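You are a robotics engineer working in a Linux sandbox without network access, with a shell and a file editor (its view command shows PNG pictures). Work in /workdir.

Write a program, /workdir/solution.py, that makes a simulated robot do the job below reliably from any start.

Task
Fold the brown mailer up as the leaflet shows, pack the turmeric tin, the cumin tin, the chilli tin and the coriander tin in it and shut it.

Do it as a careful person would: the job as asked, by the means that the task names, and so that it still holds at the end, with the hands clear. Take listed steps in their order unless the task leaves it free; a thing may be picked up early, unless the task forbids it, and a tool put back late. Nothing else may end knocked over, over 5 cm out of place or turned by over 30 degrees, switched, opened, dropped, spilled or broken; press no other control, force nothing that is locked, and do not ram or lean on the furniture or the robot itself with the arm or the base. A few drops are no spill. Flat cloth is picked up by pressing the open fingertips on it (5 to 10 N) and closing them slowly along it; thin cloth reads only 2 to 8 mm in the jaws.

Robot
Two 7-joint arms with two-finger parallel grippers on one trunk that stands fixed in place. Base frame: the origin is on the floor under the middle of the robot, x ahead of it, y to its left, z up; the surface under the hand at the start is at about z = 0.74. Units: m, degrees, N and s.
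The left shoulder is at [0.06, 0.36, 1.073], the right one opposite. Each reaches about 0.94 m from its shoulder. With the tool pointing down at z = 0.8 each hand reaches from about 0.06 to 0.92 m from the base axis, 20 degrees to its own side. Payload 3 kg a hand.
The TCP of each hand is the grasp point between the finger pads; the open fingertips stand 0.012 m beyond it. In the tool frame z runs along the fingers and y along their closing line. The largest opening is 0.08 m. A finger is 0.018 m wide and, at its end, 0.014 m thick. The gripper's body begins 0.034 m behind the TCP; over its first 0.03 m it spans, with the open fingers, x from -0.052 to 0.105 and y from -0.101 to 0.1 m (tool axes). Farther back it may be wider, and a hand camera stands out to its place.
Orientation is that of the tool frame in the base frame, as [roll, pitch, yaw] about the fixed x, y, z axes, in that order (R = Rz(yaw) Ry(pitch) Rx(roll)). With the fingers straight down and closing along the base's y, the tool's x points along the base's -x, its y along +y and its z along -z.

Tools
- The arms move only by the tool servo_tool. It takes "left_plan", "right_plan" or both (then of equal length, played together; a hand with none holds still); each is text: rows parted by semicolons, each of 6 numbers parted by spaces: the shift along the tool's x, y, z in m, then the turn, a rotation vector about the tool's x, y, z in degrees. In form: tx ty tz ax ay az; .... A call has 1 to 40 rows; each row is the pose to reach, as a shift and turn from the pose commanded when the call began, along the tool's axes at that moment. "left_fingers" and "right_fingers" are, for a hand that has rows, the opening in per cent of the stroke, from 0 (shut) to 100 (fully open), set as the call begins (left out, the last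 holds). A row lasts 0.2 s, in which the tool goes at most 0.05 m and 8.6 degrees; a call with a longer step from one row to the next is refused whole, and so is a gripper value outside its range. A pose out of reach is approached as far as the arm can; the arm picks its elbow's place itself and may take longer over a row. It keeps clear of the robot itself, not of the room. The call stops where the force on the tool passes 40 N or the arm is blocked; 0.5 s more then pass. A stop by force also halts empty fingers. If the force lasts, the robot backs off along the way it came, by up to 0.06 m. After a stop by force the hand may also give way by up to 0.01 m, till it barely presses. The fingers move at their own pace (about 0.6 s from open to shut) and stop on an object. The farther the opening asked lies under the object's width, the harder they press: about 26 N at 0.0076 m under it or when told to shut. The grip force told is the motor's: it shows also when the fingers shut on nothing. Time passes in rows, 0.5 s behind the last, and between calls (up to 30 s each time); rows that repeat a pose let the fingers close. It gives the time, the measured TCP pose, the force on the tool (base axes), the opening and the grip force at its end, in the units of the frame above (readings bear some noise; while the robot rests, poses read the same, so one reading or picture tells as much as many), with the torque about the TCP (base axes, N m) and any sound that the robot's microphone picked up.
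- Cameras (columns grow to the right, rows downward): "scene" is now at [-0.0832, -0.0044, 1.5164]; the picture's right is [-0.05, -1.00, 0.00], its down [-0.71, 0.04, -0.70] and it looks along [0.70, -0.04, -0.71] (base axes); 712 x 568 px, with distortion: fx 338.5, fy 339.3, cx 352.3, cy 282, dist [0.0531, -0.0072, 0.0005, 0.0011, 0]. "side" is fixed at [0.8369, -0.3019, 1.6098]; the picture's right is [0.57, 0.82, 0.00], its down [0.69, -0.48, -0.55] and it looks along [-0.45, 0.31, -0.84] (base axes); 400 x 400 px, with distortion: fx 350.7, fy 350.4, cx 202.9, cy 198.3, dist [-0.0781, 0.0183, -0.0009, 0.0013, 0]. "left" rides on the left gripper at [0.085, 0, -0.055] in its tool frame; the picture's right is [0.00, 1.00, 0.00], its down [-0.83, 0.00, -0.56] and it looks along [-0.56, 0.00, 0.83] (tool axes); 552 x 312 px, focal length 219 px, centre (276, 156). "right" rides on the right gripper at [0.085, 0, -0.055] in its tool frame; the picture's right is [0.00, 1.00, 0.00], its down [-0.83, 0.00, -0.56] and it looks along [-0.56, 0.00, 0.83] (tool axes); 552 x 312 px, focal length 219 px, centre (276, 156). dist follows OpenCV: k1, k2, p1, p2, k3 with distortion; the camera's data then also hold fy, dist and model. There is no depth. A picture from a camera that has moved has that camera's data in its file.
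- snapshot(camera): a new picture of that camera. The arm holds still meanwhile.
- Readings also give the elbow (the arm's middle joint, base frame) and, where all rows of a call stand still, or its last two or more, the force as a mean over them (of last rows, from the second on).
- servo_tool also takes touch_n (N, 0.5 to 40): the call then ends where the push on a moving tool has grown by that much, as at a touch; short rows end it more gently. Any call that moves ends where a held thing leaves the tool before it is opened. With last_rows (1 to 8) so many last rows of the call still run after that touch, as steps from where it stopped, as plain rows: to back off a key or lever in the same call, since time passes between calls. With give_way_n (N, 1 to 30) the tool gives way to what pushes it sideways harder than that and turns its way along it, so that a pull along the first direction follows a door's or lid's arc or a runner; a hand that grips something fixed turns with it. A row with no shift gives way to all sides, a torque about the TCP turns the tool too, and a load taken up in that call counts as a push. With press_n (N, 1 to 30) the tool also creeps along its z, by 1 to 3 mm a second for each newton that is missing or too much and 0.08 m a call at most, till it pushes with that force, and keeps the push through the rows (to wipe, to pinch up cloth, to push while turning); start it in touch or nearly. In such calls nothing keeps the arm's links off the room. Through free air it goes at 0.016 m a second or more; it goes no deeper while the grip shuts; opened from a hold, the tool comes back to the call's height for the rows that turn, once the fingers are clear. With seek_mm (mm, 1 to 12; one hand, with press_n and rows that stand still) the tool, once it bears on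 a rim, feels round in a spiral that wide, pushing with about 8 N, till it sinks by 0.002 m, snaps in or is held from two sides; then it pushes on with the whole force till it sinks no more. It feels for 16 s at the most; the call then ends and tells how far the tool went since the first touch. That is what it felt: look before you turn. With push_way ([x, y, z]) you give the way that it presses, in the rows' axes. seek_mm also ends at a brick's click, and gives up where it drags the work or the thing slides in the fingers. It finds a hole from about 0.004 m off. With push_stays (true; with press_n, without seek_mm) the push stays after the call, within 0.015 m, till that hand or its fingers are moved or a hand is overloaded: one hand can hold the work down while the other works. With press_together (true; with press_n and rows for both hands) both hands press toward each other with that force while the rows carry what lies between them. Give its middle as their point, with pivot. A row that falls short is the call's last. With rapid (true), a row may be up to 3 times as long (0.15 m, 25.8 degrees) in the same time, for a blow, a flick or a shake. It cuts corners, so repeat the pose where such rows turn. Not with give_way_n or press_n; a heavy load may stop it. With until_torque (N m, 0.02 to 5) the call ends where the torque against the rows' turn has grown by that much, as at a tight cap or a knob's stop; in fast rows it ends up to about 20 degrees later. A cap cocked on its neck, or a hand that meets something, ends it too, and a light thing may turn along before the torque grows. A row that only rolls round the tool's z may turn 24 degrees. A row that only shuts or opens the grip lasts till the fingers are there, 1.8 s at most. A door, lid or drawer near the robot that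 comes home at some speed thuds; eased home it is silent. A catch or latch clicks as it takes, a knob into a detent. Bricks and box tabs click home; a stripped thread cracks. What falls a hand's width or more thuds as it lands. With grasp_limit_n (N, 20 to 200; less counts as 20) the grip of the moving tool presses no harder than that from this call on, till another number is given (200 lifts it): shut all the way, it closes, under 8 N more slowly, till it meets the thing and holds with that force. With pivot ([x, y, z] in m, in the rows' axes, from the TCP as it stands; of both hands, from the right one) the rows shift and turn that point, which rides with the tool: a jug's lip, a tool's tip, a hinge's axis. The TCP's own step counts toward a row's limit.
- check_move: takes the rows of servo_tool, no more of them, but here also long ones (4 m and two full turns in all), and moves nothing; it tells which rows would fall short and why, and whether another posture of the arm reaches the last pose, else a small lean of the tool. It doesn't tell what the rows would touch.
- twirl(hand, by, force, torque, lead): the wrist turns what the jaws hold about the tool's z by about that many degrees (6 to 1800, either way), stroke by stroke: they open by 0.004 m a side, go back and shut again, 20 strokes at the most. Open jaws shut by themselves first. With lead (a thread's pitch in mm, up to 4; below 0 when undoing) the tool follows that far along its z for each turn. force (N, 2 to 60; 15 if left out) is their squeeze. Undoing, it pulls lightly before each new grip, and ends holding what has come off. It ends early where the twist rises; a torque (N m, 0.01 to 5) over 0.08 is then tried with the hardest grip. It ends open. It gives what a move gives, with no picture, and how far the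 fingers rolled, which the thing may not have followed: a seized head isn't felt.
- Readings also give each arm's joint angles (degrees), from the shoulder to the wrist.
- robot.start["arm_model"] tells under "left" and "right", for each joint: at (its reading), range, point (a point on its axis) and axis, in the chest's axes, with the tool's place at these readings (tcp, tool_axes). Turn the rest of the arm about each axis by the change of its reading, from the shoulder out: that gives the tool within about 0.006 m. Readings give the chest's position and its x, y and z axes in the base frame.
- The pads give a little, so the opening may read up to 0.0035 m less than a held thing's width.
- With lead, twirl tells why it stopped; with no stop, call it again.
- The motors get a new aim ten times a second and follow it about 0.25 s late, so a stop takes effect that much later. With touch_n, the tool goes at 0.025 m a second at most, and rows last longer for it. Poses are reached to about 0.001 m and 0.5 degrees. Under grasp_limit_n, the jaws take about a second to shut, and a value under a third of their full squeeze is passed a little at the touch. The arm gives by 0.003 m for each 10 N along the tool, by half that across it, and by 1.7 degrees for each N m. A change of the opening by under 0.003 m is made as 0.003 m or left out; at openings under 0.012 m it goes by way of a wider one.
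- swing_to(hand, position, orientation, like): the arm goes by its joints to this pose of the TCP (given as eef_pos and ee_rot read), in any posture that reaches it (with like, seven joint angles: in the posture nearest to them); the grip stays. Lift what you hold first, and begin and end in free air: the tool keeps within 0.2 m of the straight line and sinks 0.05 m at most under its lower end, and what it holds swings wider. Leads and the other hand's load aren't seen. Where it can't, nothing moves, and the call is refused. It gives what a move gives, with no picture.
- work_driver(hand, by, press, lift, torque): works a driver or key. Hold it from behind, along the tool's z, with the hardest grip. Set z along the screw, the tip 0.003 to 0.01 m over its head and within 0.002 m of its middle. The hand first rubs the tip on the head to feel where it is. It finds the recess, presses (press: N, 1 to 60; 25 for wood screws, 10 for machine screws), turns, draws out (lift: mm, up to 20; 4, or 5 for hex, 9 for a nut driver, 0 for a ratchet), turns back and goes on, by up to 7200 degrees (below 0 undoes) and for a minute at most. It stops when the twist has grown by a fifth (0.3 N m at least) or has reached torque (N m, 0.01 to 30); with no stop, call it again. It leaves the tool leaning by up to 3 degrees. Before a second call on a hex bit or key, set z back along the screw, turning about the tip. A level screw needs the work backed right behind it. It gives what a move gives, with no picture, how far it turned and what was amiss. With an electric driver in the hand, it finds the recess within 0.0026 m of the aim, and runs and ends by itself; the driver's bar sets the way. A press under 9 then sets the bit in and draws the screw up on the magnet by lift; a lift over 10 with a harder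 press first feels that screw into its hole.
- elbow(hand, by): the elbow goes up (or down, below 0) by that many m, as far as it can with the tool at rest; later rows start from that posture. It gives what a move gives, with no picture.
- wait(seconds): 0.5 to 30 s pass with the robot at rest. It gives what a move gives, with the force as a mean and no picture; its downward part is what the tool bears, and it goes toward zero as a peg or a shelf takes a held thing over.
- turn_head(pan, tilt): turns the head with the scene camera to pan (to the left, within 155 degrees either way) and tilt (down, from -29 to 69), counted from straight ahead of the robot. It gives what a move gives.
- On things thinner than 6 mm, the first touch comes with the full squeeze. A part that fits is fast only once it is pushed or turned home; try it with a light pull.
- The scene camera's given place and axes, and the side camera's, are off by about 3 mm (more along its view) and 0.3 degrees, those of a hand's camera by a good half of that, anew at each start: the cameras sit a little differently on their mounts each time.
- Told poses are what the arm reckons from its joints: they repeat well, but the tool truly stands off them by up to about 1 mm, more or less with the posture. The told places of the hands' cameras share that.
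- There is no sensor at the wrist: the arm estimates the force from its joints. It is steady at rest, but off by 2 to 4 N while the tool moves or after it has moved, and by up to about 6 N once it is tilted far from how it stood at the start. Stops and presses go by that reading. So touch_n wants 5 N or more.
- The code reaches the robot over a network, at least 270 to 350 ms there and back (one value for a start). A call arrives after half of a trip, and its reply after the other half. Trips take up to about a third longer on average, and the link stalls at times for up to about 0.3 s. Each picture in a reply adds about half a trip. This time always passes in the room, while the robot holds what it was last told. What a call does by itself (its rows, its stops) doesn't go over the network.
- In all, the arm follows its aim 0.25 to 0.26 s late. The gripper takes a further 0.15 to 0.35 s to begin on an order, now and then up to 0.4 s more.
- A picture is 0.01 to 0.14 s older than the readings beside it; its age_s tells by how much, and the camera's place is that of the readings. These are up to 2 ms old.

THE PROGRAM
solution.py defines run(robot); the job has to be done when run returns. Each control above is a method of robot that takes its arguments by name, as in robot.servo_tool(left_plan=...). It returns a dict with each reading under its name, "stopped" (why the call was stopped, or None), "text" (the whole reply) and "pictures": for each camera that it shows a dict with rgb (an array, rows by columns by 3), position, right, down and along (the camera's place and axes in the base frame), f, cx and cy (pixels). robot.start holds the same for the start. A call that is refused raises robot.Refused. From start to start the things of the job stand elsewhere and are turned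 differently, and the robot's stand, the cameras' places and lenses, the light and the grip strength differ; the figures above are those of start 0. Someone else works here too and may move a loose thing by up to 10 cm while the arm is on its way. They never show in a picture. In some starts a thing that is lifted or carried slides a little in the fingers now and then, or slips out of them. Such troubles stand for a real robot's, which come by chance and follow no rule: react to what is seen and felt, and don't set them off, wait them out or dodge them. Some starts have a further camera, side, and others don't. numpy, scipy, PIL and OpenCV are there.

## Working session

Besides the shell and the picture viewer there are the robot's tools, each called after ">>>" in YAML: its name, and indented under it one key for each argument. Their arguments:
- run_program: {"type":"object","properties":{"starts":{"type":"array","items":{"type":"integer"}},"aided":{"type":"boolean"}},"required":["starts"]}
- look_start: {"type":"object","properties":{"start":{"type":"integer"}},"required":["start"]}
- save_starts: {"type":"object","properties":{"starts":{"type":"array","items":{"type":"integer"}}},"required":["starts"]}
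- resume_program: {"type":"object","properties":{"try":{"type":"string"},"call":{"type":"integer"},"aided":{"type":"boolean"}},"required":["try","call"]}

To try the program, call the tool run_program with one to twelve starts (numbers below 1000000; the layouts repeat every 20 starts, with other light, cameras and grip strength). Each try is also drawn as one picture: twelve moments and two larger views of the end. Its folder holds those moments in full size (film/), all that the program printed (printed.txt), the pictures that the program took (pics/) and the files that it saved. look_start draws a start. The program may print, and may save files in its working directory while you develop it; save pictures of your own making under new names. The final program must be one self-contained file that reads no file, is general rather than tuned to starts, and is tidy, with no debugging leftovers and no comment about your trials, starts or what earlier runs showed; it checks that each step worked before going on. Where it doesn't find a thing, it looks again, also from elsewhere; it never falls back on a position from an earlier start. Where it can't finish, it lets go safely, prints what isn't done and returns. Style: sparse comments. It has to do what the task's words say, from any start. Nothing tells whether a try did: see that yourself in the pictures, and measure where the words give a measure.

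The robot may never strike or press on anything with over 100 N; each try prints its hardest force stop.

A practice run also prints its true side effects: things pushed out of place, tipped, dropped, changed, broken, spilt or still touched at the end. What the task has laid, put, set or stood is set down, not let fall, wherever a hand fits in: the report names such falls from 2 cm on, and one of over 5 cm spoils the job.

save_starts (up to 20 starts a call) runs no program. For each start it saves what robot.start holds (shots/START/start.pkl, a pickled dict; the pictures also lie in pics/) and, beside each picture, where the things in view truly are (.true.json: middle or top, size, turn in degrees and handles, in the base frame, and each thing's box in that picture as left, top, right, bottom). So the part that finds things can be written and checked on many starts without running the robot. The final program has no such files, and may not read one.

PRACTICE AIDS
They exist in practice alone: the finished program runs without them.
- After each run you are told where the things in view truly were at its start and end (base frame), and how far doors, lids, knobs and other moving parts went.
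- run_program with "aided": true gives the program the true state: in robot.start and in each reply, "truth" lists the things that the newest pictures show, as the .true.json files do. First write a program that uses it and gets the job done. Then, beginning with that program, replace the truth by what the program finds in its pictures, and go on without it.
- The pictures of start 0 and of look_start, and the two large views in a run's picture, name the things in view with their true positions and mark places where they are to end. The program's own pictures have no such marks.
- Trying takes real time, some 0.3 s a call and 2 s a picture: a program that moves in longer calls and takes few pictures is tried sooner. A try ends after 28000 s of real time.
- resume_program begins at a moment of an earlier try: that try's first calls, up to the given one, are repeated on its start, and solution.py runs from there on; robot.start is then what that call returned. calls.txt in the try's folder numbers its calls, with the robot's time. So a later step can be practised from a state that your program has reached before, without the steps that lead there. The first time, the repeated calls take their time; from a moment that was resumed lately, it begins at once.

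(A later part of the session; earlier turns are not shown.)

```bash
cd /workdir && sed -n 350,700p src/c_steps.py
```

```text
    def touching(self, s, point, normal, **lean):
        """The pose in which the shut fingertips touch a panel at a point of its mid-plane."""
        axes = self.at(s, 0, 0, 0, frame=WORLD, **lean)[:3, :3]
        x, y, _ = abs(axes.T @ (normal * [1, s, 1]))
        return self.at(s, *(point + normal * (9 * x + 14 * y + HALF)), **lean)

    def on_ear(self, s, end, a, wall, reach, z, **lean):
        turn = rot('y', end * (90 - wall))
        point = [54 * end, 0, HALF] + turn @ [-end * reach * sin(a), 89 + reach * cos(a), z]
        return self.touching(s, point, turn @ [end * cos(a), sin(a), 0], **lean)

    def fold_front_ear(self, s):
        def at(a):
            return self.on_ear(s, -1, a, 90, 32, 30, out=12, yaw=-20)

        self.go(s, self.over(s, at(-26), 90), 200, 0)
        self.go(s, [at(a) for a in range(-10, 161, 10)], 50, hold=5)
        self.go(s, [at(135), raised(at(135), 60)], 100)

    def fold_back_ear(self, s):
        def at(a):
            out, back, yaw, z, reach, wall = (np.interp(a, (-14, 10, 45, 85, 125), row) for row in (
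                (44, 44, 43, 28, 28), (5, 2, -6, -12, -11), (60, 62, 76, 70, 48),
                (33, 32, 30, 33, 27), (44, 44, 44, 44, 37), (79, 81, 83, 81, 77)))
            return self.on_ear(s, 1, a, wall, reach, z, out=out, back=back, yaw=yaw)

        # Leaning back, the holding hand props the lid.
        self.go(-s, self.held(wall=99), turn=20)
        self.go(s, [self.shifted(s, 0, 45, 30, at(-14)), at(-14)], 120, 0)
        self.go(s, [at(a) for a in range(-5, 126, 10)], 50)
        self.wait(10)
        self.go(s, [at(105), at(90), self.shifted(s, 0, 60, 30, at(90))], 100)
        self.go(-s, self.held(), turn=20)
        self.go(s, self.shifted(s, v=60, z=60))

    def fold_ear(self, s, end):
        self.hold_front(-s)
        if end == 'front':
            self.fold_front_ear(s)
        else:
            self.fold_back_ear(s)
        self.rest(s)
        self.look({f'{NAME[s]} {end} ear': 86 if end == 'front' else 74})

    # Side walls

    @staticmethod
    def curl(a, reach):
        """(v, z) on the inner wall, rolled this far over the top of the upright outer wall."""
        return (93 - 6 * sin(a / 2) - reach * sin(a) + HALF * cos(a),
                56.3 + 6 * cos(a / 2) + reach * cos(a) + HALF * sin(a))

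    def squeeze_side(self, s, stages):
        for a, out in stages:
            v, z = self.curl(a, 38)
            width = (96 - v) / cos(out)
            self.go(s, self.at(s, -8, v, max(z, 22), out=out, tip=(0, -width / 2)), 40, width)

    def roll_side(self, s):
        def under(v, z):
            return self.at(s, -34, v, z, out=30, yaw=90, tip=(-9, 0))

        def arc(a):
            yaw, r = np.interp(a, [45, 75], [90, 45]), np.interp(a, [10, 50], [105, 94])
            v, z = 93 + r * cos(a) + HALF * sin(a), HALF + r * sin(a) - HALF * cos(a)
            edge = 9 * sin(yaw) + 14 * cos(yaw)
            return self.at(s, -34, v + edge * cos(30), z - edge * sin(30), out=30, yaw=yaw)

        def inner_finger(v, z, offset, out=25):
            return self.at(s, -8, v, z, out=out, tip=(0, -offset))

        def tipped(share):
            return self.held(22 * share, 90 - 2.75 * share)

        # Tipping the box lifts the flat side, and lowering it lays the side on a finger.
        self.go(s, self.over(s, under(225, 25), 100), 200, 0)
        self.go(-s, [tipped(t) for t in (0.2, 0.4, 0.6, 0.8, 1)], 50)
        self.go(s, [under(222, 13), under(201, 13)], 40)
        shares = 0.8, 0.6, 0.4, 0.2, 0
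        self.move({-s: [tipped(t) for t in shares], s: [under(198 + 3 * t, 16 - 3 * t) for t in shares]}, 50)
        self.go(-s, self.held(dz=-3), 10)
        self.go(s, [arc(a) for a in range(10, 81, 5)], 40)
        self.go(s, inner_finger(98, 86, 14), 40, turn=30)
        self.go(s, inner_finger(*self.curl(35, 42), 50), 20, 72, hold=3)
        self.go(s, [inner_finger(*self.curl(60, 42), 50), inner_finger(*self.curl(80, 36), 36)], 40)
        self.go(s, inner_finger(*self.curl(90, 38), 29, 20), 40, 58)
        self.squeeze_side(s, ((100, 16), (115, 10)))

    def on_lid(self, s, a):
        return self.at(s, 69.3 + 180 * cos(a), 60, 180 * sin(a), out=12, yaw=90)

    def prop_lid(self, s):
        """Leaves the front wall and pushes the back wall upright, so that its ear lies low."""
        self.jaws(s, 30, 2)
        self.grasp = None
        self.go(s, [self.shifted(s, z=45)] + [self.at(s, u, v, 235, out=12, yaw=90)
                                              for u, v in ((-54, 70), (150, 60))], 200)
        self.go(s, self.at(s, 145, 60, 175, out=12, yaw=90), 120, 0)
        self.go(s, [self.on_lid(s, a) for a in np.linspace(70, 96, 6)], 50)

    def leave_lid(self, s):
        self.go(s, [self.on_lid(s, 75), self.at(s, 140, 200, 200, out=12, yaw=90)], 120)

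    def lock_side(self, s):
        """Pinches the double wall, then presses its top with the palm till the tabs click."""
        def at(z, roll=0):
            return self.at(s, -8, 90.5 + 20 * sin(roll), z, out=-roll)

        def rock(depths, done):
            for depth in depths:
                z = (self.tip_height(s) if self.width(s) < 10 else min(self.tip_height(s), 13.5)) - depth
                self.go(s, [at(z, roll) for roll in (0, 3, 0.5, 2.5)], 10, turn=6, soft=True)
                if done():
                    return True
            self.go(s, at(self.tip_height(s)), 10)
            return False

        def clicked():
            return self.clicks > 0

        self.squeeze_side(s, ((130, 3), (145, 0), (160, 0)))
        self.clicks = 0
        for _ in range(6):
            self.go(s, at(19), 20)
            for _ in range(6):
                self.jaws(s, 0, 5)
                if self.width(s) < 10.5 or clicked():
                    break
                self.go(s, [at(21, -3), at(21, 3), at(19)], 10, turn=10)
                if self.width(s) < 10.5 or clicked():
                    break
                self.jaws(s, self.width(s) + 4, 2)
            if self.width(s) < 10.5:
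                rock([7, 9, 10], lambda: clicked() or self.tip_height(s) < 15)
                self.go(s, at(self.tip_height(s) + 0.5), 10)
            if clicked():
                break
            self.jaws(s, 13.8, 3)
            self.jaws(s, 10.3, 8)
            rock([7, 10, 12, 12, 13, 13], lambda: clicked() or self.width(s) > 11.6)
            if clicked():
                break
            self.go(s, at(self.tip_height(s)), 10)
            self.jaws(s, 16, 3)
        self.go(s, at(self.tip_height(s)), 10)
        self.jaws(s, 16)
        home = rock([8, 11, 12.5], lambda: self.tip_height(s) < 11.6)
        self.go(s, at(21), 40, 30, hold=4)
        self.go(s, self.shifted(s, z=70))
        return home or clicked()

    def fold_side(self, s):
        self.hold_front(-s)
        self.roll_side(s)
        if self.locked:
            self.let_go()
            self.rest(-s)
        else:
            self.prop_lid(-s)
        home = self.lock_side(s)
        if not self.locked:
            self.leave_lid(-s)
        self.rest_both()
        square = {f'{NAME[s]} {part}': angle for part, angle in (
            ('front ear', 89.5), ('back ear', 89.5), ('outer wall', 89.5), ('wall top', 91), ('inner wall', 89))}
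        square.update({'front wall': 89.5, 'back wall': 90.5})
        self.state.update(square)
        self.look({f'{NAME[s]} outer wall': 89.5})
        if home and self.state[f'{NAME[s]} outer wall'] > 80:
            self.locked.append(s)
            self.state.update(square)
            self.loose = [k for k in self.loose if k not in square]

    # Wings, tuck flap and lid

    def on_wing(self, s, a, offset):
        u, v = HINGE[0] - 1 - 34 * sin(a) + HALF * cos(a), 82.2 + 34 * cos(a) + HALF * sin(a)
        return self.at(s, u, v, 122, out=75, yaw=90, tip=(0, -offset))

    def take_tuck(self, s):
        def at(z):
            return self.at(s, HINGE[0] - 1, -25, z, yaw=90)

        self.go(s, [self.at(s, 0, 200, 225, yaw=80), at(225)], 200, 70)
        if self.moved():
            raise Trouble('the mailer has been moved')
        self.go(s, at(188), 60)
        self.jaws(s, 0, 5)
        if not 1.5 < self.width(s) < 5:
            raise Trouble('the tuck flap is not in the jaws')

    def fold_wing(self, s):
        """Rolls the wing onto the lid, with the rear finger behind the lid."""
        start = self.on_wing(s, -20, 44)
        self.go(s, [self.at(s, 20, 270, 150, out=35, yaw=80), self.shifted(s, 0, 50, 15, start), start], 150, 60)
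        self.go(s, [self.on_wing(s, a, 44) for a in range(0, 61, 15)]
                + [self.on_wing(s, a, 30) for a in (85, 100, 115)], 50)
        for a in (130, 145, 160):
            width = 34 * sin(a) + 4.5
            self.go(s, self.on_wing(s, a, width / 2), 40, width, hold=1)

    def leave_wing(self, s):
        self.go(s, self.on_wing(s, 135, 25), 40, 50)
        self.go(s, [self.on_wing(s, 110, 25), self.on_wing(s, 80, 25), self.at(s, 30, 190, 135, out=70, yaw=90),
                    self.at(s, 20, 270, 170, out=20, yaw=60)], 120)

    def crease_tuck(self, s):
        def at(a, offset, reach):
            u, z = HINGE + [-1, LID] + reach * ray(a) + HALF * face(a)
            return self.at(s, u, -25, z, yaw=90, tip=(0, offset))

        self.jaws(s, 80, 3)
        self.go(s, [at(a, 40, 35) for a in range(0, 91, 15)] + [at(a, 54, 32) for a in (95, 106, 118)], 45)
        self.go(s, [at(85, 54, 32), raised(at(118, 54, 32), 70)], 100)

    def fold_flaps(self, s, tuck):
        """Folds a wing while the other hand holds the tuck flap, and then that flap if asked."""
        self.take_tuck(-s)
        self.fold_wing(s)
        expected = {NAME[s] + ' lid wing': 90}
        if tuck:
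            self.go(s, self.at(s, HINGE[0] - 2.3, 52, 122, out=75, yaw=90), 20, 0, hold=5)
            if not 4.5 < self.width(s) < 16:
                raise Trouble('the wing is not in the jaws')
            self.crease_tuck(-s)
            self.rest(-s)
            expected = {NAME[s] + ' lid wing': 100, 'tuck flap': 54}
        self.leave_wing(s)
        if not tuck:
            self.jaws(-s, 40, 3)
            self.go(-s, raised(self.aim[-s], 45), 100)
            self.go(-s, self.at(-s, 0, 200, 225, yaw=80), 200)
        self.rest_both()
        self.look(expected)

    def pin_box(self, s):
        def at(z, v=97):
            return self.at(s, -10, v, z, out=35, yaw=90)

        self.go(s, [at(120, 190), at(64)], 150, 50)
        self.go(s, at(59), 10)
        self.go(s, at(49), 4)

    def shut_lid(self, s, gap=43.5, tuck=112):
        """Straddles the tuck's crease: the front finger bends the tuck in as the rear one drives the lid."""
        def on_top(a, reach, back):
            u, z = HINGE + reach * ray(a) + HALF * face(a)
            return self.at(s, u, -15, z, back=back, out=8, yaw=90, tip=(9, gap / 2))

        def straddle(a):
            back = np.interp(a, [0, 50, 72], [25, 0, -12])
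            front = HALF * face(a) + gap * np.array([-cos(back), sin(back)]) - LID * ray(a)
            return on_top(a, (HALF - front @ face(a + tuck)) / (ray(a) @ face(a + tuck)), back)

        first = np.clip(self.state['lid'] - 3, 0, 55)
        start = straddle(first)
        way = [self.shifted(s, u, 0, z, start) for u, z in np.outer([75, 48, 25], ray(first / 2 - 5))]
        self.go(s, [self.at(s, 0, 200, 235, yaw=80), *way[:2]], 150, gap)
        self.go(s, way[2:] + [straddle(a) for a in np.linspace(first, 72, 19)], 30)
        self.go(s, [on_top(73, 70, -5), on_top(75, 82, -5)], 20, gap + 6)
        self.go(s, [on_top(a, 82, -5) for a in (82, 87, 91.5)], 15)
        self.wait(20)
        self.go(s, raised(self.aim[s], 20), 15)
        self.go(s, raised(self.aim[s], 60))

    def shut(self):
        self.pin_box(R)
        self.shut_lid(L)
        self.go(R, self.shifted(R, v=30, z=50))
        self.rest_both()
        self.wait(5)
        self.state['tuck flap'] = 88
        self.look({'lid': 90})
        if self.state['lid'] < 75:
            self.look({'tuck flap': 55})

    # The whole job

    def withdraw(self):
        """Lets go and takes both hands away."""
        self.aim, self.grasp = {s: self.pose(s) for s in NAME}, None
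        for s in NAME:
            self.go(s, self.aim[s], grip=min(80, self.width(s) + 20), hold=3, soft=True)
            clear = self.aim[s] @ rigid([0, 0, -45])
            self.go(s, [clear, raised(clear, max(0, TABLE + 240 - clear[2, 3]))], 60, soft=True)
            self.go(s, self.at(s, 450, 280, 240, yaw=45, frame=WORLD), soft=True)
        self.rest_both()

    def achieve(self, what, done, action, *arguments):
        """Works at one step till it is seen to be done, starting afresh after trouble."""
        for _ in range(3):
            if done():
                break
            try:
                action(*arguments)
            except Trouble as trouble:
                print(f'Starting again on {what}: {trouble}')
                self.withdraw()
                self.look({k: self.state[k] for k in self.loose})
        if not done():
            raise Trouble(what)

    def folded(self, name, least):
        return lambda: self.state[name] > least

    def work(self):
        self.rest_both()
        self.survey([(460, 200, 130, 50), (460, 200, 130, 130), (500, 200, 130, -20)])
        self.rest_both()
        self.find_tins()
        self.achieve('clearing the table', lambda: all(map(self.parked, self.tins.values())), self.park_tins)
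        self.achieve('the front wall', self.folded('front wall', 72), self.raise_front)
        self.achieve('the back wall', self.folded('back wall', 60), self.raise_back)
        for s, end in ((R, 'back'), (L, 'back'), (L, 'front'), (R, 'front')):
            ear = f'{NAME[s]} {end} ear'
            self.achieve('the ' + ear, self.folded(ear, 55), self.fold_ear, s, end)
        for s in (R, L):
            self.achieve(f'the {NAME[s]} side wall', lambda: s in self.locked, self.fold_side, s)
        self.left_posture = ELBOW_UP
        self.rest_both()
        self.achieve('packing the tins', lambda: sum(map(self.boxed, self.tins.values())) == 4, self.pack_tins)
        self.achieve('the left wing', self.folded('left lid wing', 70), self.fold_flaps, L, False)
        self.achieve('the right wing and the tuck flap', self.folded('tuck flap', 30), self.fold_flaps, R, True)
        self.achieve('shutting the lid', self.folded('lid', 84), self.shut)


def run(robot):
    job = Job(robot)
    try:
        job.work()
    except Trouble as trouble:
        print(f'Not done, with all that follows it: {trouble}')
        try:
            job.withdraw()
        except Trouble as blocked:
            print(f'The hands could not be taken away: {blocked}')
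```

```bash
cd /workdir && cat dev/dry.py dev/kin.py dev/lg.sh dev/last.sh dev/data.py dev/pm.py dev/t3.py
```

```text
# dry run of the whole job on the kinematic model: clearances per step
import sys,numpy as np
import kin
rd=lambda f:open('/workdir/src/'+f).read()
G={}; exec(rd('a_core.py'),G)
class Sight(G['Arms']):
    def views(s,*a): return []
    def look(s): pass
    def fit_cameras(s,v): pass
    def width(s,h): return 3
    def find_tins(s): pass
G['Sight']=Sight; exec(rd('c_steps.py'),G); Job=G['Job']; on_table=G['on_table']
def make(edge):
    f=kin.Fake(); f.Refused=KeyError; j=Job(f); j.edge=edge; j.angle=dict(front=86); return f,j
def report(f,name):
    r=f.report()
    if r and (r[1][0]<20 or r[3]<15 or r[5][0]<8 or r[7][0]<5 or r[9]<20 or r[11][0]<65): print('  ',name,*r)
if __name__=='__main__':
  for edge in map(int,sys.argv[1:]):
    f,j=make(edge); print(edge)
    for n in 'rest calibrate raise_front take_front carry let_go bend_back raise_back fold_front_ear fold_back_ear roll_side prop_lid leave_lid take_tuck fold_wing leave_wing crease_tuck pin_box shut_lid'.split():
        def w(*a,n=n,fn=getattr(j,n),**k):
            r=fn(*a,**k); report(f,n+str(a[:1])); return r
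        setattr(j,n,w)
    j.lock_side=lambda s:(j.go(s,j.at(s,-8,90,19)),j.go(s,j.shifted(s,z=70)),report(f,'lock'),1)
    def drag(): j.box=on_table(edge+88.5,60,-3)
    j.drag_to_edge=drag; j.box=on_table(edge+130,0,0)
    j.clear_view(); j.calibrate(); j.fold_up(); j.left_posture=G['ELBOW_UP']; j.clear_view(); j.close_up()
import numpy as np,pickle
from scipy.spatial.transform import Rotation as Rot
exec(open('/workdir/dev/lib0.py').read().replace("LOG=open('log.txt','w')","import sys; LOG=sys.stdout"))
AM=pickle.load(open('/workdir/shots/7/start.pkl','rb'))['arm_model']
def screw(ax,p,deg):
    M=Rot.from_rotvec(np.radians(deg)*ax).as_matrix(); return T(p-M@p,M)
class Arm:
    def __init__(a,s):
        m=AM[NAME[s]]; a.s=s; a.q0=np.array(m['at']); a.rng=np.array(m['range'])
        a.ax=np.array(m['axis']); a.ax/=np.linalg.norm(a.ax,axis=1)[:,None]
        a.p=np.array(m['point'])*1000+[0,0,1073]
        a.tool=T(np.array(m['tcp'])*1000+[0,0,1073],Rot.from_matrix(np.array(m['tool_axes']).T).as_matrix())
        p,ax=a.p,a.ax.copy(); S=[]; ax[4]*=-s
        def cap(l,n,A,B,r):
            for t in np.linspace(0,1,max(2,int(np.linalg.norm(B-A)/20)+1)): S.append((l,n,A+(B-A)*t,r))
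        b=-s*ax[5]*np.sign(ax[5][1])
        cap(2,'upper',p[1],p[2],58); cap(3,'elbow',p[3]-ax[3]*50,p[3]+ax[3]*50,58)
        cap(4,'fore',p[4]-ax[4]*384,p[4]-ax[4]*210,56)
        cap(4,'fore2',p[4]-ax[4]*200+b*40,p[4]-ax[4]*60+b*85,36)
        cap(4,'bulge',p[4]+b*40,p[4]+b*85,46)
        cap(5,'l6',p[4]-b*5,p[6]+[0,0,107],46)
        cap(5,'l6top',p[6]+[0,0,150],p[6]+[0,0,80],44)
        cap(6,'l7',p[6]+[0,0,80],p[6]+[0,0,40],44)
        W=lambda *x:(a.tool@[*x,1])[:3]
        cap(6,'knob',W(0,-s*0,-135),W(0,-70,-135),22)
        for z in(-54,-80): cap(6,'body',W(0,-81,z),W(0,81,z),21)
        cap(6,'box',W(-38,0,-56),W(-38,0,-66),17); cap(6,'cam',W(93,0,-65),W(93,0,-65),19); cap(6,'brk',W(30,0,-92),W(80,0,-72),7)
        a.S=S; a.l=np.array([x[0] for x in S]); a.c=np.array([[*x[2],1] for x in S]); a.r=np.array([x[3] for x in S])
    def fk(a,q):
        M=np.eye(4); Ms=[]; J=[]
        for i in range(7):
            J.append((M[:3,:3]@a.ax[i],(M@[*a.p[i],1])[:3]))
            M=M@screw(a.ax[i],a.p[i],q[i]-a.q0[i]); Ms.append(M)
        E=M@a.tool
        return E,np.array(Ms),np.array([[*np.cross(w,E[:3,3]-p)/1000,*w] for w,p in J]).T
    def spheres(a,q):
        return np.einsum('nij,nj->ni',a.fk(q)[1][a.l],a.c)[:,:3]
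    def ik(a,q,B,null=None):
        q=np.array(q,float)
        for _ in range(200):
            E,_,J=a.fk(q); e=np.r_[(B-E)[:3,3]/1000,Rot.from_matrix(B[:3,:3]@E[:3,:3].T).as_rotvec()]
            Jp=J.T@inv(J@J.T+1e-5*np.eye(6)); d=Jp@e
            if null is not None: d+=(np.eye(7)-Jp@J)@np.radians(null-q)*.2
            q+=np.degrees(d*min(1,.1/max(abs(d).max(),1e-9)))
            if abs(d).max()<3e-4: break
        return q
ARM={s:Arm(s) for s in(L,R)}
def clear(ql,qr):
    A,B=ARM[L],ARM[R]; d=np.linalg.norm(A.spheres(ql)[:,None]-B.spheres(qr)[None],axis=2)-A.r[:,None]-B.r[None]
    i,j=np.unravel_index(d.argmin(),d.shape); return round(d.min()),A.S[i][1],B.S[j][1]
if __name__=='__main__':
    for tag,ql,qr in [('blk',[17.3,30.8,11.9,128.3,0.4,34.9,-154.7],[18.4,-3.7,17.1,149.4,-26.9,22.2,60.6]),
      ('blk',[16.3,28.6,14.1,133.5,0.1,31.5,-152.4],[-65.1,-38.4,131.8,140.3,56.3,14.6,22.0]),
      ('touch',[22.7,9.2,13.8,139.7,-2.4,31.2,-51.3],[-2.4,14.9,40.6,136.0,-16.4,33.3,-39.1]),
      ('ok',[28.4,5.9,5.2,143.7,-1.3,30.4,34.6],[-25.9,9.4,57.1,144.2,-16.4,32.0,45.0]),
      ('ok',[14.0,7.9,22.1,144.5,29.8,21.1,-81.4],[-10.2,19.5,49.9,133.4,-25.6,36.0,-30.9]),
      ('blk?',[5.7,8.8,30.1,143.8,63.2,22.5,-113.5],[-9.6,20.1,50.0,132.3,-26.3,38.1,-29.8]),
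      ('touch',[13.3,7.9,22.9,144.4,29.0,21.1,-80.5],[-6.3,17.1,45.3,139.3,1.8,18.9,-55.0])]:
        print(tag,clear(ql,qr),ARM[L].fk(ql)[0][:3,3],ARM[R].fk(qr)[0][:3,3])
    print(ARM[L].ax,ARM[L].rng)
def stand(s,q):
    A=ARM[s]; c=A.spheres(q); k=A.l>=3
    d=np.linalg.norm(np.maximum(0,np.c_[c[k,0]-155,c[k,2]-740]),axis=1)-A.r[k]
    return round(d.min())
def table(s,q):
    A=ARM[s]; c=A.spheres(q); d=c[:,2]-740-A.r; i=d.argmin(); return round(d[i]),A.S[i][1]
def wall(q): return round((ARM[R].spheres(q)[:,1]-ARM[R].r).min()+530)
def margin(s,q):
    d=np.minimum(q-ARM[s].rng[:,0],ARM[s].rng[:,1]-q); return round(d.min()),int(d.argmin())+1
class Fake:
    def __init__(f,null=0):
        f.q={s:ARM[s].q0.copy() for s in(L,R)}; f.c={s:ARM[s].fk(f.q[s])[0] for s in(L,R)}; f.start=f.out(); f.worst=[]
    def out(f):
        o=dict(time=0,stopped=None,text='',pictures={})
        for s in(L,R):
            n=NAME[s]; o.update({n+'_eef_pos':f.c[s][:3,3]/1000,n+'_ee_rot':Rot.from_matrix(f.c[s][:3,:3]).as_euler('xyz',degrees=True),n+'_width':0,n+'_force':np.zeros(3),n+'_joint angles':f.q[s].round(1)})
        return o
    def servo_tool(f,**a):
        P={s:[np.array(r.split(),float) for r in a[NAME[s]+'_plan'].split(';')] for s in(L,R) if NAME[s]+'_plan' in a}; c0=dict(f.c)
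        for i in range(len(list(P.values())[0])):
            for s in P:
                f.c[s]=c0[s]@T(P[s][i][:3]*1000,Rot.from_rotvec(P[s][i][3:],degrees=True).as_matrix()); f.q[s]=ARM[s].ik(f.q[s],f.c[s])
            f.worst.append((clear(f.q[L],f.q[R]),min(stand(s,f.q[s]) for s in P),min(margin(s,f.q[s])+(NAME[s][0],) for s in P),min(table(s,f.q[s]) for s in P),wall(f.q[R]),min((round(f.q[s][3]-np.linalg.norm((ARM[s].fk(f.q[s])[0]-f.c[s])[:3,3])),NAME[s][0]) for s in P)))
        return f.out()
    def swing_to(f,hand,position,orientation,like=None):
        s=L if hand=='left' else R; f.c[s]=T(np.array(position)*1000,Rot.from_euler('xyz',orientation,degrees=True).as_matrix())
        f.q[s]=ARM[s].ik(like,f.c[s],np.array(like,float)); return f.out()
    def wait(f,seconds): return f.out()
    def report(f):
        w=f.worst; f.worst=[]
        return ('arms',min(x[0] for x in w),'stand',min(x[1] for x in w),'joint',min(x[2] for x in w),'table',min(x[3] for x in w),'wall',min(x[4] for x in w),'j4',min(x[5] for x in w)) if w else ''
def dry(verbose=True):
    f=Fake(); b=Bot(f); b.ang=lambda *a:None; b.snap=lambda *a:None
    b.rep=lambda tag,hs:print(tag,*f.report()) if tag and verbose else None
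    return f,b
def family(s,B,q=None):
    A=ARM[s]; E=A.fk(A.q0)[0]; q=A.q0
    mid=join(s,np.r_[560,s*100,950,0,0,split(s,B)[5]/2])
    for X,Y in((E,mid),(mid,B)):
        p,r=split(s,X),split(s,Y)
        for t in np.linspace(0,1,8): q=A.ik(q,join(s,p+(r-p)*t))
    out=[q]
    for sg in(1,-1):
        x=q; prev=None
        for _ in range(14):
            n=np.linalg.svd(A.fk(x)[2])[2][-1]
            if prev is None: n*=sg*np.sign(n[0]-n[2]+1e-9)
            elif n@prev<0: n=-n
            prev=n; x=A.ik(x+n*14,B)
            out=out+[x] if sg>0 else [x]+out
    return out
def elbow(s,q): return (ARM[s].fk(q)[1][2]@[*ARM[s].p[3],1])[:3]
def track(s,q,path,step=True):
    Q=[]; A=ARM[s]; P=[path[0]]
    for X,Y in zip(path,path[1:]):
        p,r=split(s,X),split(s,Y); n=max(1,int(max(gap(X,Y)[0]/25,gap(X,Y)[1]/8))); P+=[join(s,p+(r-p)*(i+1)/n) for i in range(n)]
    for B in P: q=A.ik(q,B); Q.append(q)
    return np.array(Q)
def sph(s,Q): return np.array([ARM[s].spheres(q) for q in Q])
def cl2(s,SA,SB):
    A,B=ARM[s],ARM[-s]; d=np.linalg.norm(SA[:,:,None]-SB[:,None],axis=3)-A.r[None,:,None]-B.r[None,None]
    k,i,j=np.unravel_index(d.argmin(),d.shape); return round(d.min()),A.S[i][1],B.S[j][1]
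def good(s,Q):
    return min(margin(s,q)[0] for q in Q), min(table(s,q)[0] for q in Q), round(np.abs(np.diff(Q,axis=0)).max()) if len(Q)>1 else 0
#!/bin/bash
for d in $(ls -d /workdir/runs/*/ | tail -${1:-1}); do echo "== $(basename $d)"; cut -c1-330 $d/log.txt | sed 's/  */ /g; s/\[ /[/g; s/stopped in row//' | awk '{ if ($0 ~ /^ /) printf "\n%s",$0; else printf " | %s",$0 } END{print ""}'; tail -2 $d/printed.txt; done
#!/bin/bash
# last N pictures of the last run, full frames
python3 - "$@" <<'P'
import glob,cv2,numpy as np,sys,os
r=max(glob.glob('/workdir/runs/*'),key=os.path.getmtime)
a=sys.argv[1:]; n=int(a[0]); fs=sorted(glob.glob(r+'/pics/*.png'))
if a[1:]: fs=[f for f in fs if any(k in os.path.basename(f) for k in a[1:])]
ims=[]
for f in fs[-n:]:
    im=cv2.imread(f)
    if 'scene' in f: im=im[170:430,180:540]
    elif 'side' not in f: im=im[::-1,::-1]
    im=cv2.resize(im,(int(im.shape[1]*330/im.shape[0]),330),interpolation=cv2.INTER_CUBIC); cv2.putText(im,os.path.basename(f)[:-4],(3,14),0,0.5,(0,0,255),1); ims.append(im)
rows=[[]]
for im in ims:
    if sum(i.shape[1] for i in rows[-1])+im.shape[1]>1760: rows.append([])
    rows[-1].append(im)
rows=[np.hstack(x) for x in rows]; W=max(x.shape[1] for x in rows)
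cv2.imwrite('/workdir/pics/a.png',np.vstack([np.pad(x,((0,0),(0,W-x.shape[1]),(0,0))) for x in rows]))
P
import json,glob,numpy as np,cv2,os
from util import load
def records(run):
    r=glob.glob(f'/workdir/runs/{run}*')[0]; R=[json.loads(l) for l in open(r+'/rec.jsonl')]
    fs=sorted(glob.glob(r+'/pics/*.png')); fs=fs[len(fs)-len(R):]
    for d,f in zip(R,fs):
        assert d['cam'] in f; d['file']=f
    return R
def looks(run):
    R=records(run)
    return [R[i:i+3] for i in range(len(R)-2) if [d['cam'] for d in R[i:i+3]]==['scene','left','right'] and R[i+2]['n']==R[i]['n']+2]
def grid(ims,W=1760,out='/workdir/pics/a.png'):
    rows=[[]]
    for im in ims:
        if im.ndim==2: im=cv2.cvtColor(np.clip(im,0,255).astype('u1'),cv2.COLOR_GRAY2BGR)
        if sum(i.shape[1] for i in rows[-1])+im.shape[1]>W: rows.append([])
        rows[-1].append(im)
    rows=[np.hstack([np.pad(i,((0,max(j.shape[0] for j in x)-i.shape[0]),(0,0),(0,0))) for i in x]) for x in rows]; W=max(x.shape[1] for x in rows)
    cv2.imwrite(out,np.vstack([np.pad(x,((0,0),(0,W-x.shape[1]),(0,0))) for x in rows]))
import numpy as np,cv2,time
from data import *
exec(open('/workdir/src/a_core.py').read()+open('/workdir/src/b_model.py').read())
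np.set_printoptions(precision=1,suppress=True,linewidth=200)
SHORT = {'front wall': 'front', 'back wall': 'back', 'lid': 'lid', 'tuck flap': 'tuck'}
for _s in 'left', 'right':
    SHORT.update({f'{_s} {k}': _s[0] + v for k, v in {'front ear': 'fe', 'back ear': 'be', 'outer wall': 'ow', 'wall top': 'wt', 'inner wall': 'iw', 'lid wing': 'lw'}.items()})
MOUNT0={(c,i):0. for c in('scene','left','right') for i in range(6)}
def tstate(d,m=MOUNT0): return {**{k:d['angle'][v] for k,v in SHORT.items()},**dict(zip(('x','y','yaw'),d['box'])),**m}
def view(d): return View(d['cam'],load(d['file']),None if d['cam']=='scene' else d['reply'][d['cam']+'_width']*1000)
def xyw(s): return np.array([s['x'],s['y'],s['yaw']])
def draw(v,st,k=3,pad=12,feat=False,size=None):
    e=Edges(v,st,1); P=v.project(st,piece_points(st))[e.index]
    if not len(P): return np.zeros((10,10,3),'u1')
    lo=np.maximum(P[:,:2].reshape(-1,2).min(0)-pad,0).astype(int); hi=(P[:,:2].reshape(-1,2).max(0)+pad).astype(int)
    im=np.clip((v.lens['rgb'][:,:,::-1]/255.)**.7*255,0,255).astype('u1')
    if feat:
        g=np.sqrt(sum((np.gradient(v.plain,axis=a)**2).sum(2) for a in(0,1))); im=cv2.cvtColor(np.clip(g*25,0,255).astype('u1'),cv2.COLOR_GRAY2BGR)
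    im=im[lo[1]:hi[1],lo[0]:hi[0]]
    if size: k=min(size/im.shape[0],size*1.4/im.shape[1])
    im=cv2.resize(im,None,fx=k,fy=k,interpolation=cv2.INTER_CUBIC)
    for p,m in zip(P,e.match[:,2]):
        for t in(.25,.75):
            q=(p[0]*t+p[1]*(1-t)-lo+.5)*k-.5; cv2.circle(im,tuple((q*16).astype(int).tolist()),12,(0,255,0) if m>.4 else (255,0,0) if m==.25 else (0,0,255),-1,cv2.LINE_AA,4)
    return im
from fitshape import *
import sys
rng=np.random.default_rng(0)
for run in sys.argv[1:]:
    V,s=calib({'066':'063'}.get(run,run)); m={k:s[k] for k in MOUNT0}; prev=None
    for l in looks(run):
        if 'calibrate' in str(l[0]['where']) or 'park' in str(l[0]['where']): continue
        st=tstate(l[2],m); V=[view(d) for d in l]; t=time.time()
        prev=prev or st; ch=[k for k in SHORT if abs(st[k]-prev[k])>8 and not any(x in k for x in('outer','top','inner'))]
        g={**st,**{k:st[k]+rng.normal()*2 for k in SHORT if st[k]>8},**{k:st[k]+rng.normal()*15 for k in ch},**dict(zip(PLACE,xyw(st)+rng.uniform(-1,1,3)*[14,14,5]))}
        s2=fit(V,g,ch); prev=st
        bad=support(V,fit(V,{**g,'x':g['x']+60,'y':g['y']-40,'yaw':g['yaw']+12}))
        print(l[0]['n'],xyw(s2)-xyw(st),f'{support(V,s2):.2f} ({bad:.2f}) {time.time()-t:.1f}s',*[f'{SHORT[k]}:{s2[k]:.0f}/{st[k]:.0f}' for k in SHORT if k in ch or abs(s2[k]-st[k])>2.5],flush=True)
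```

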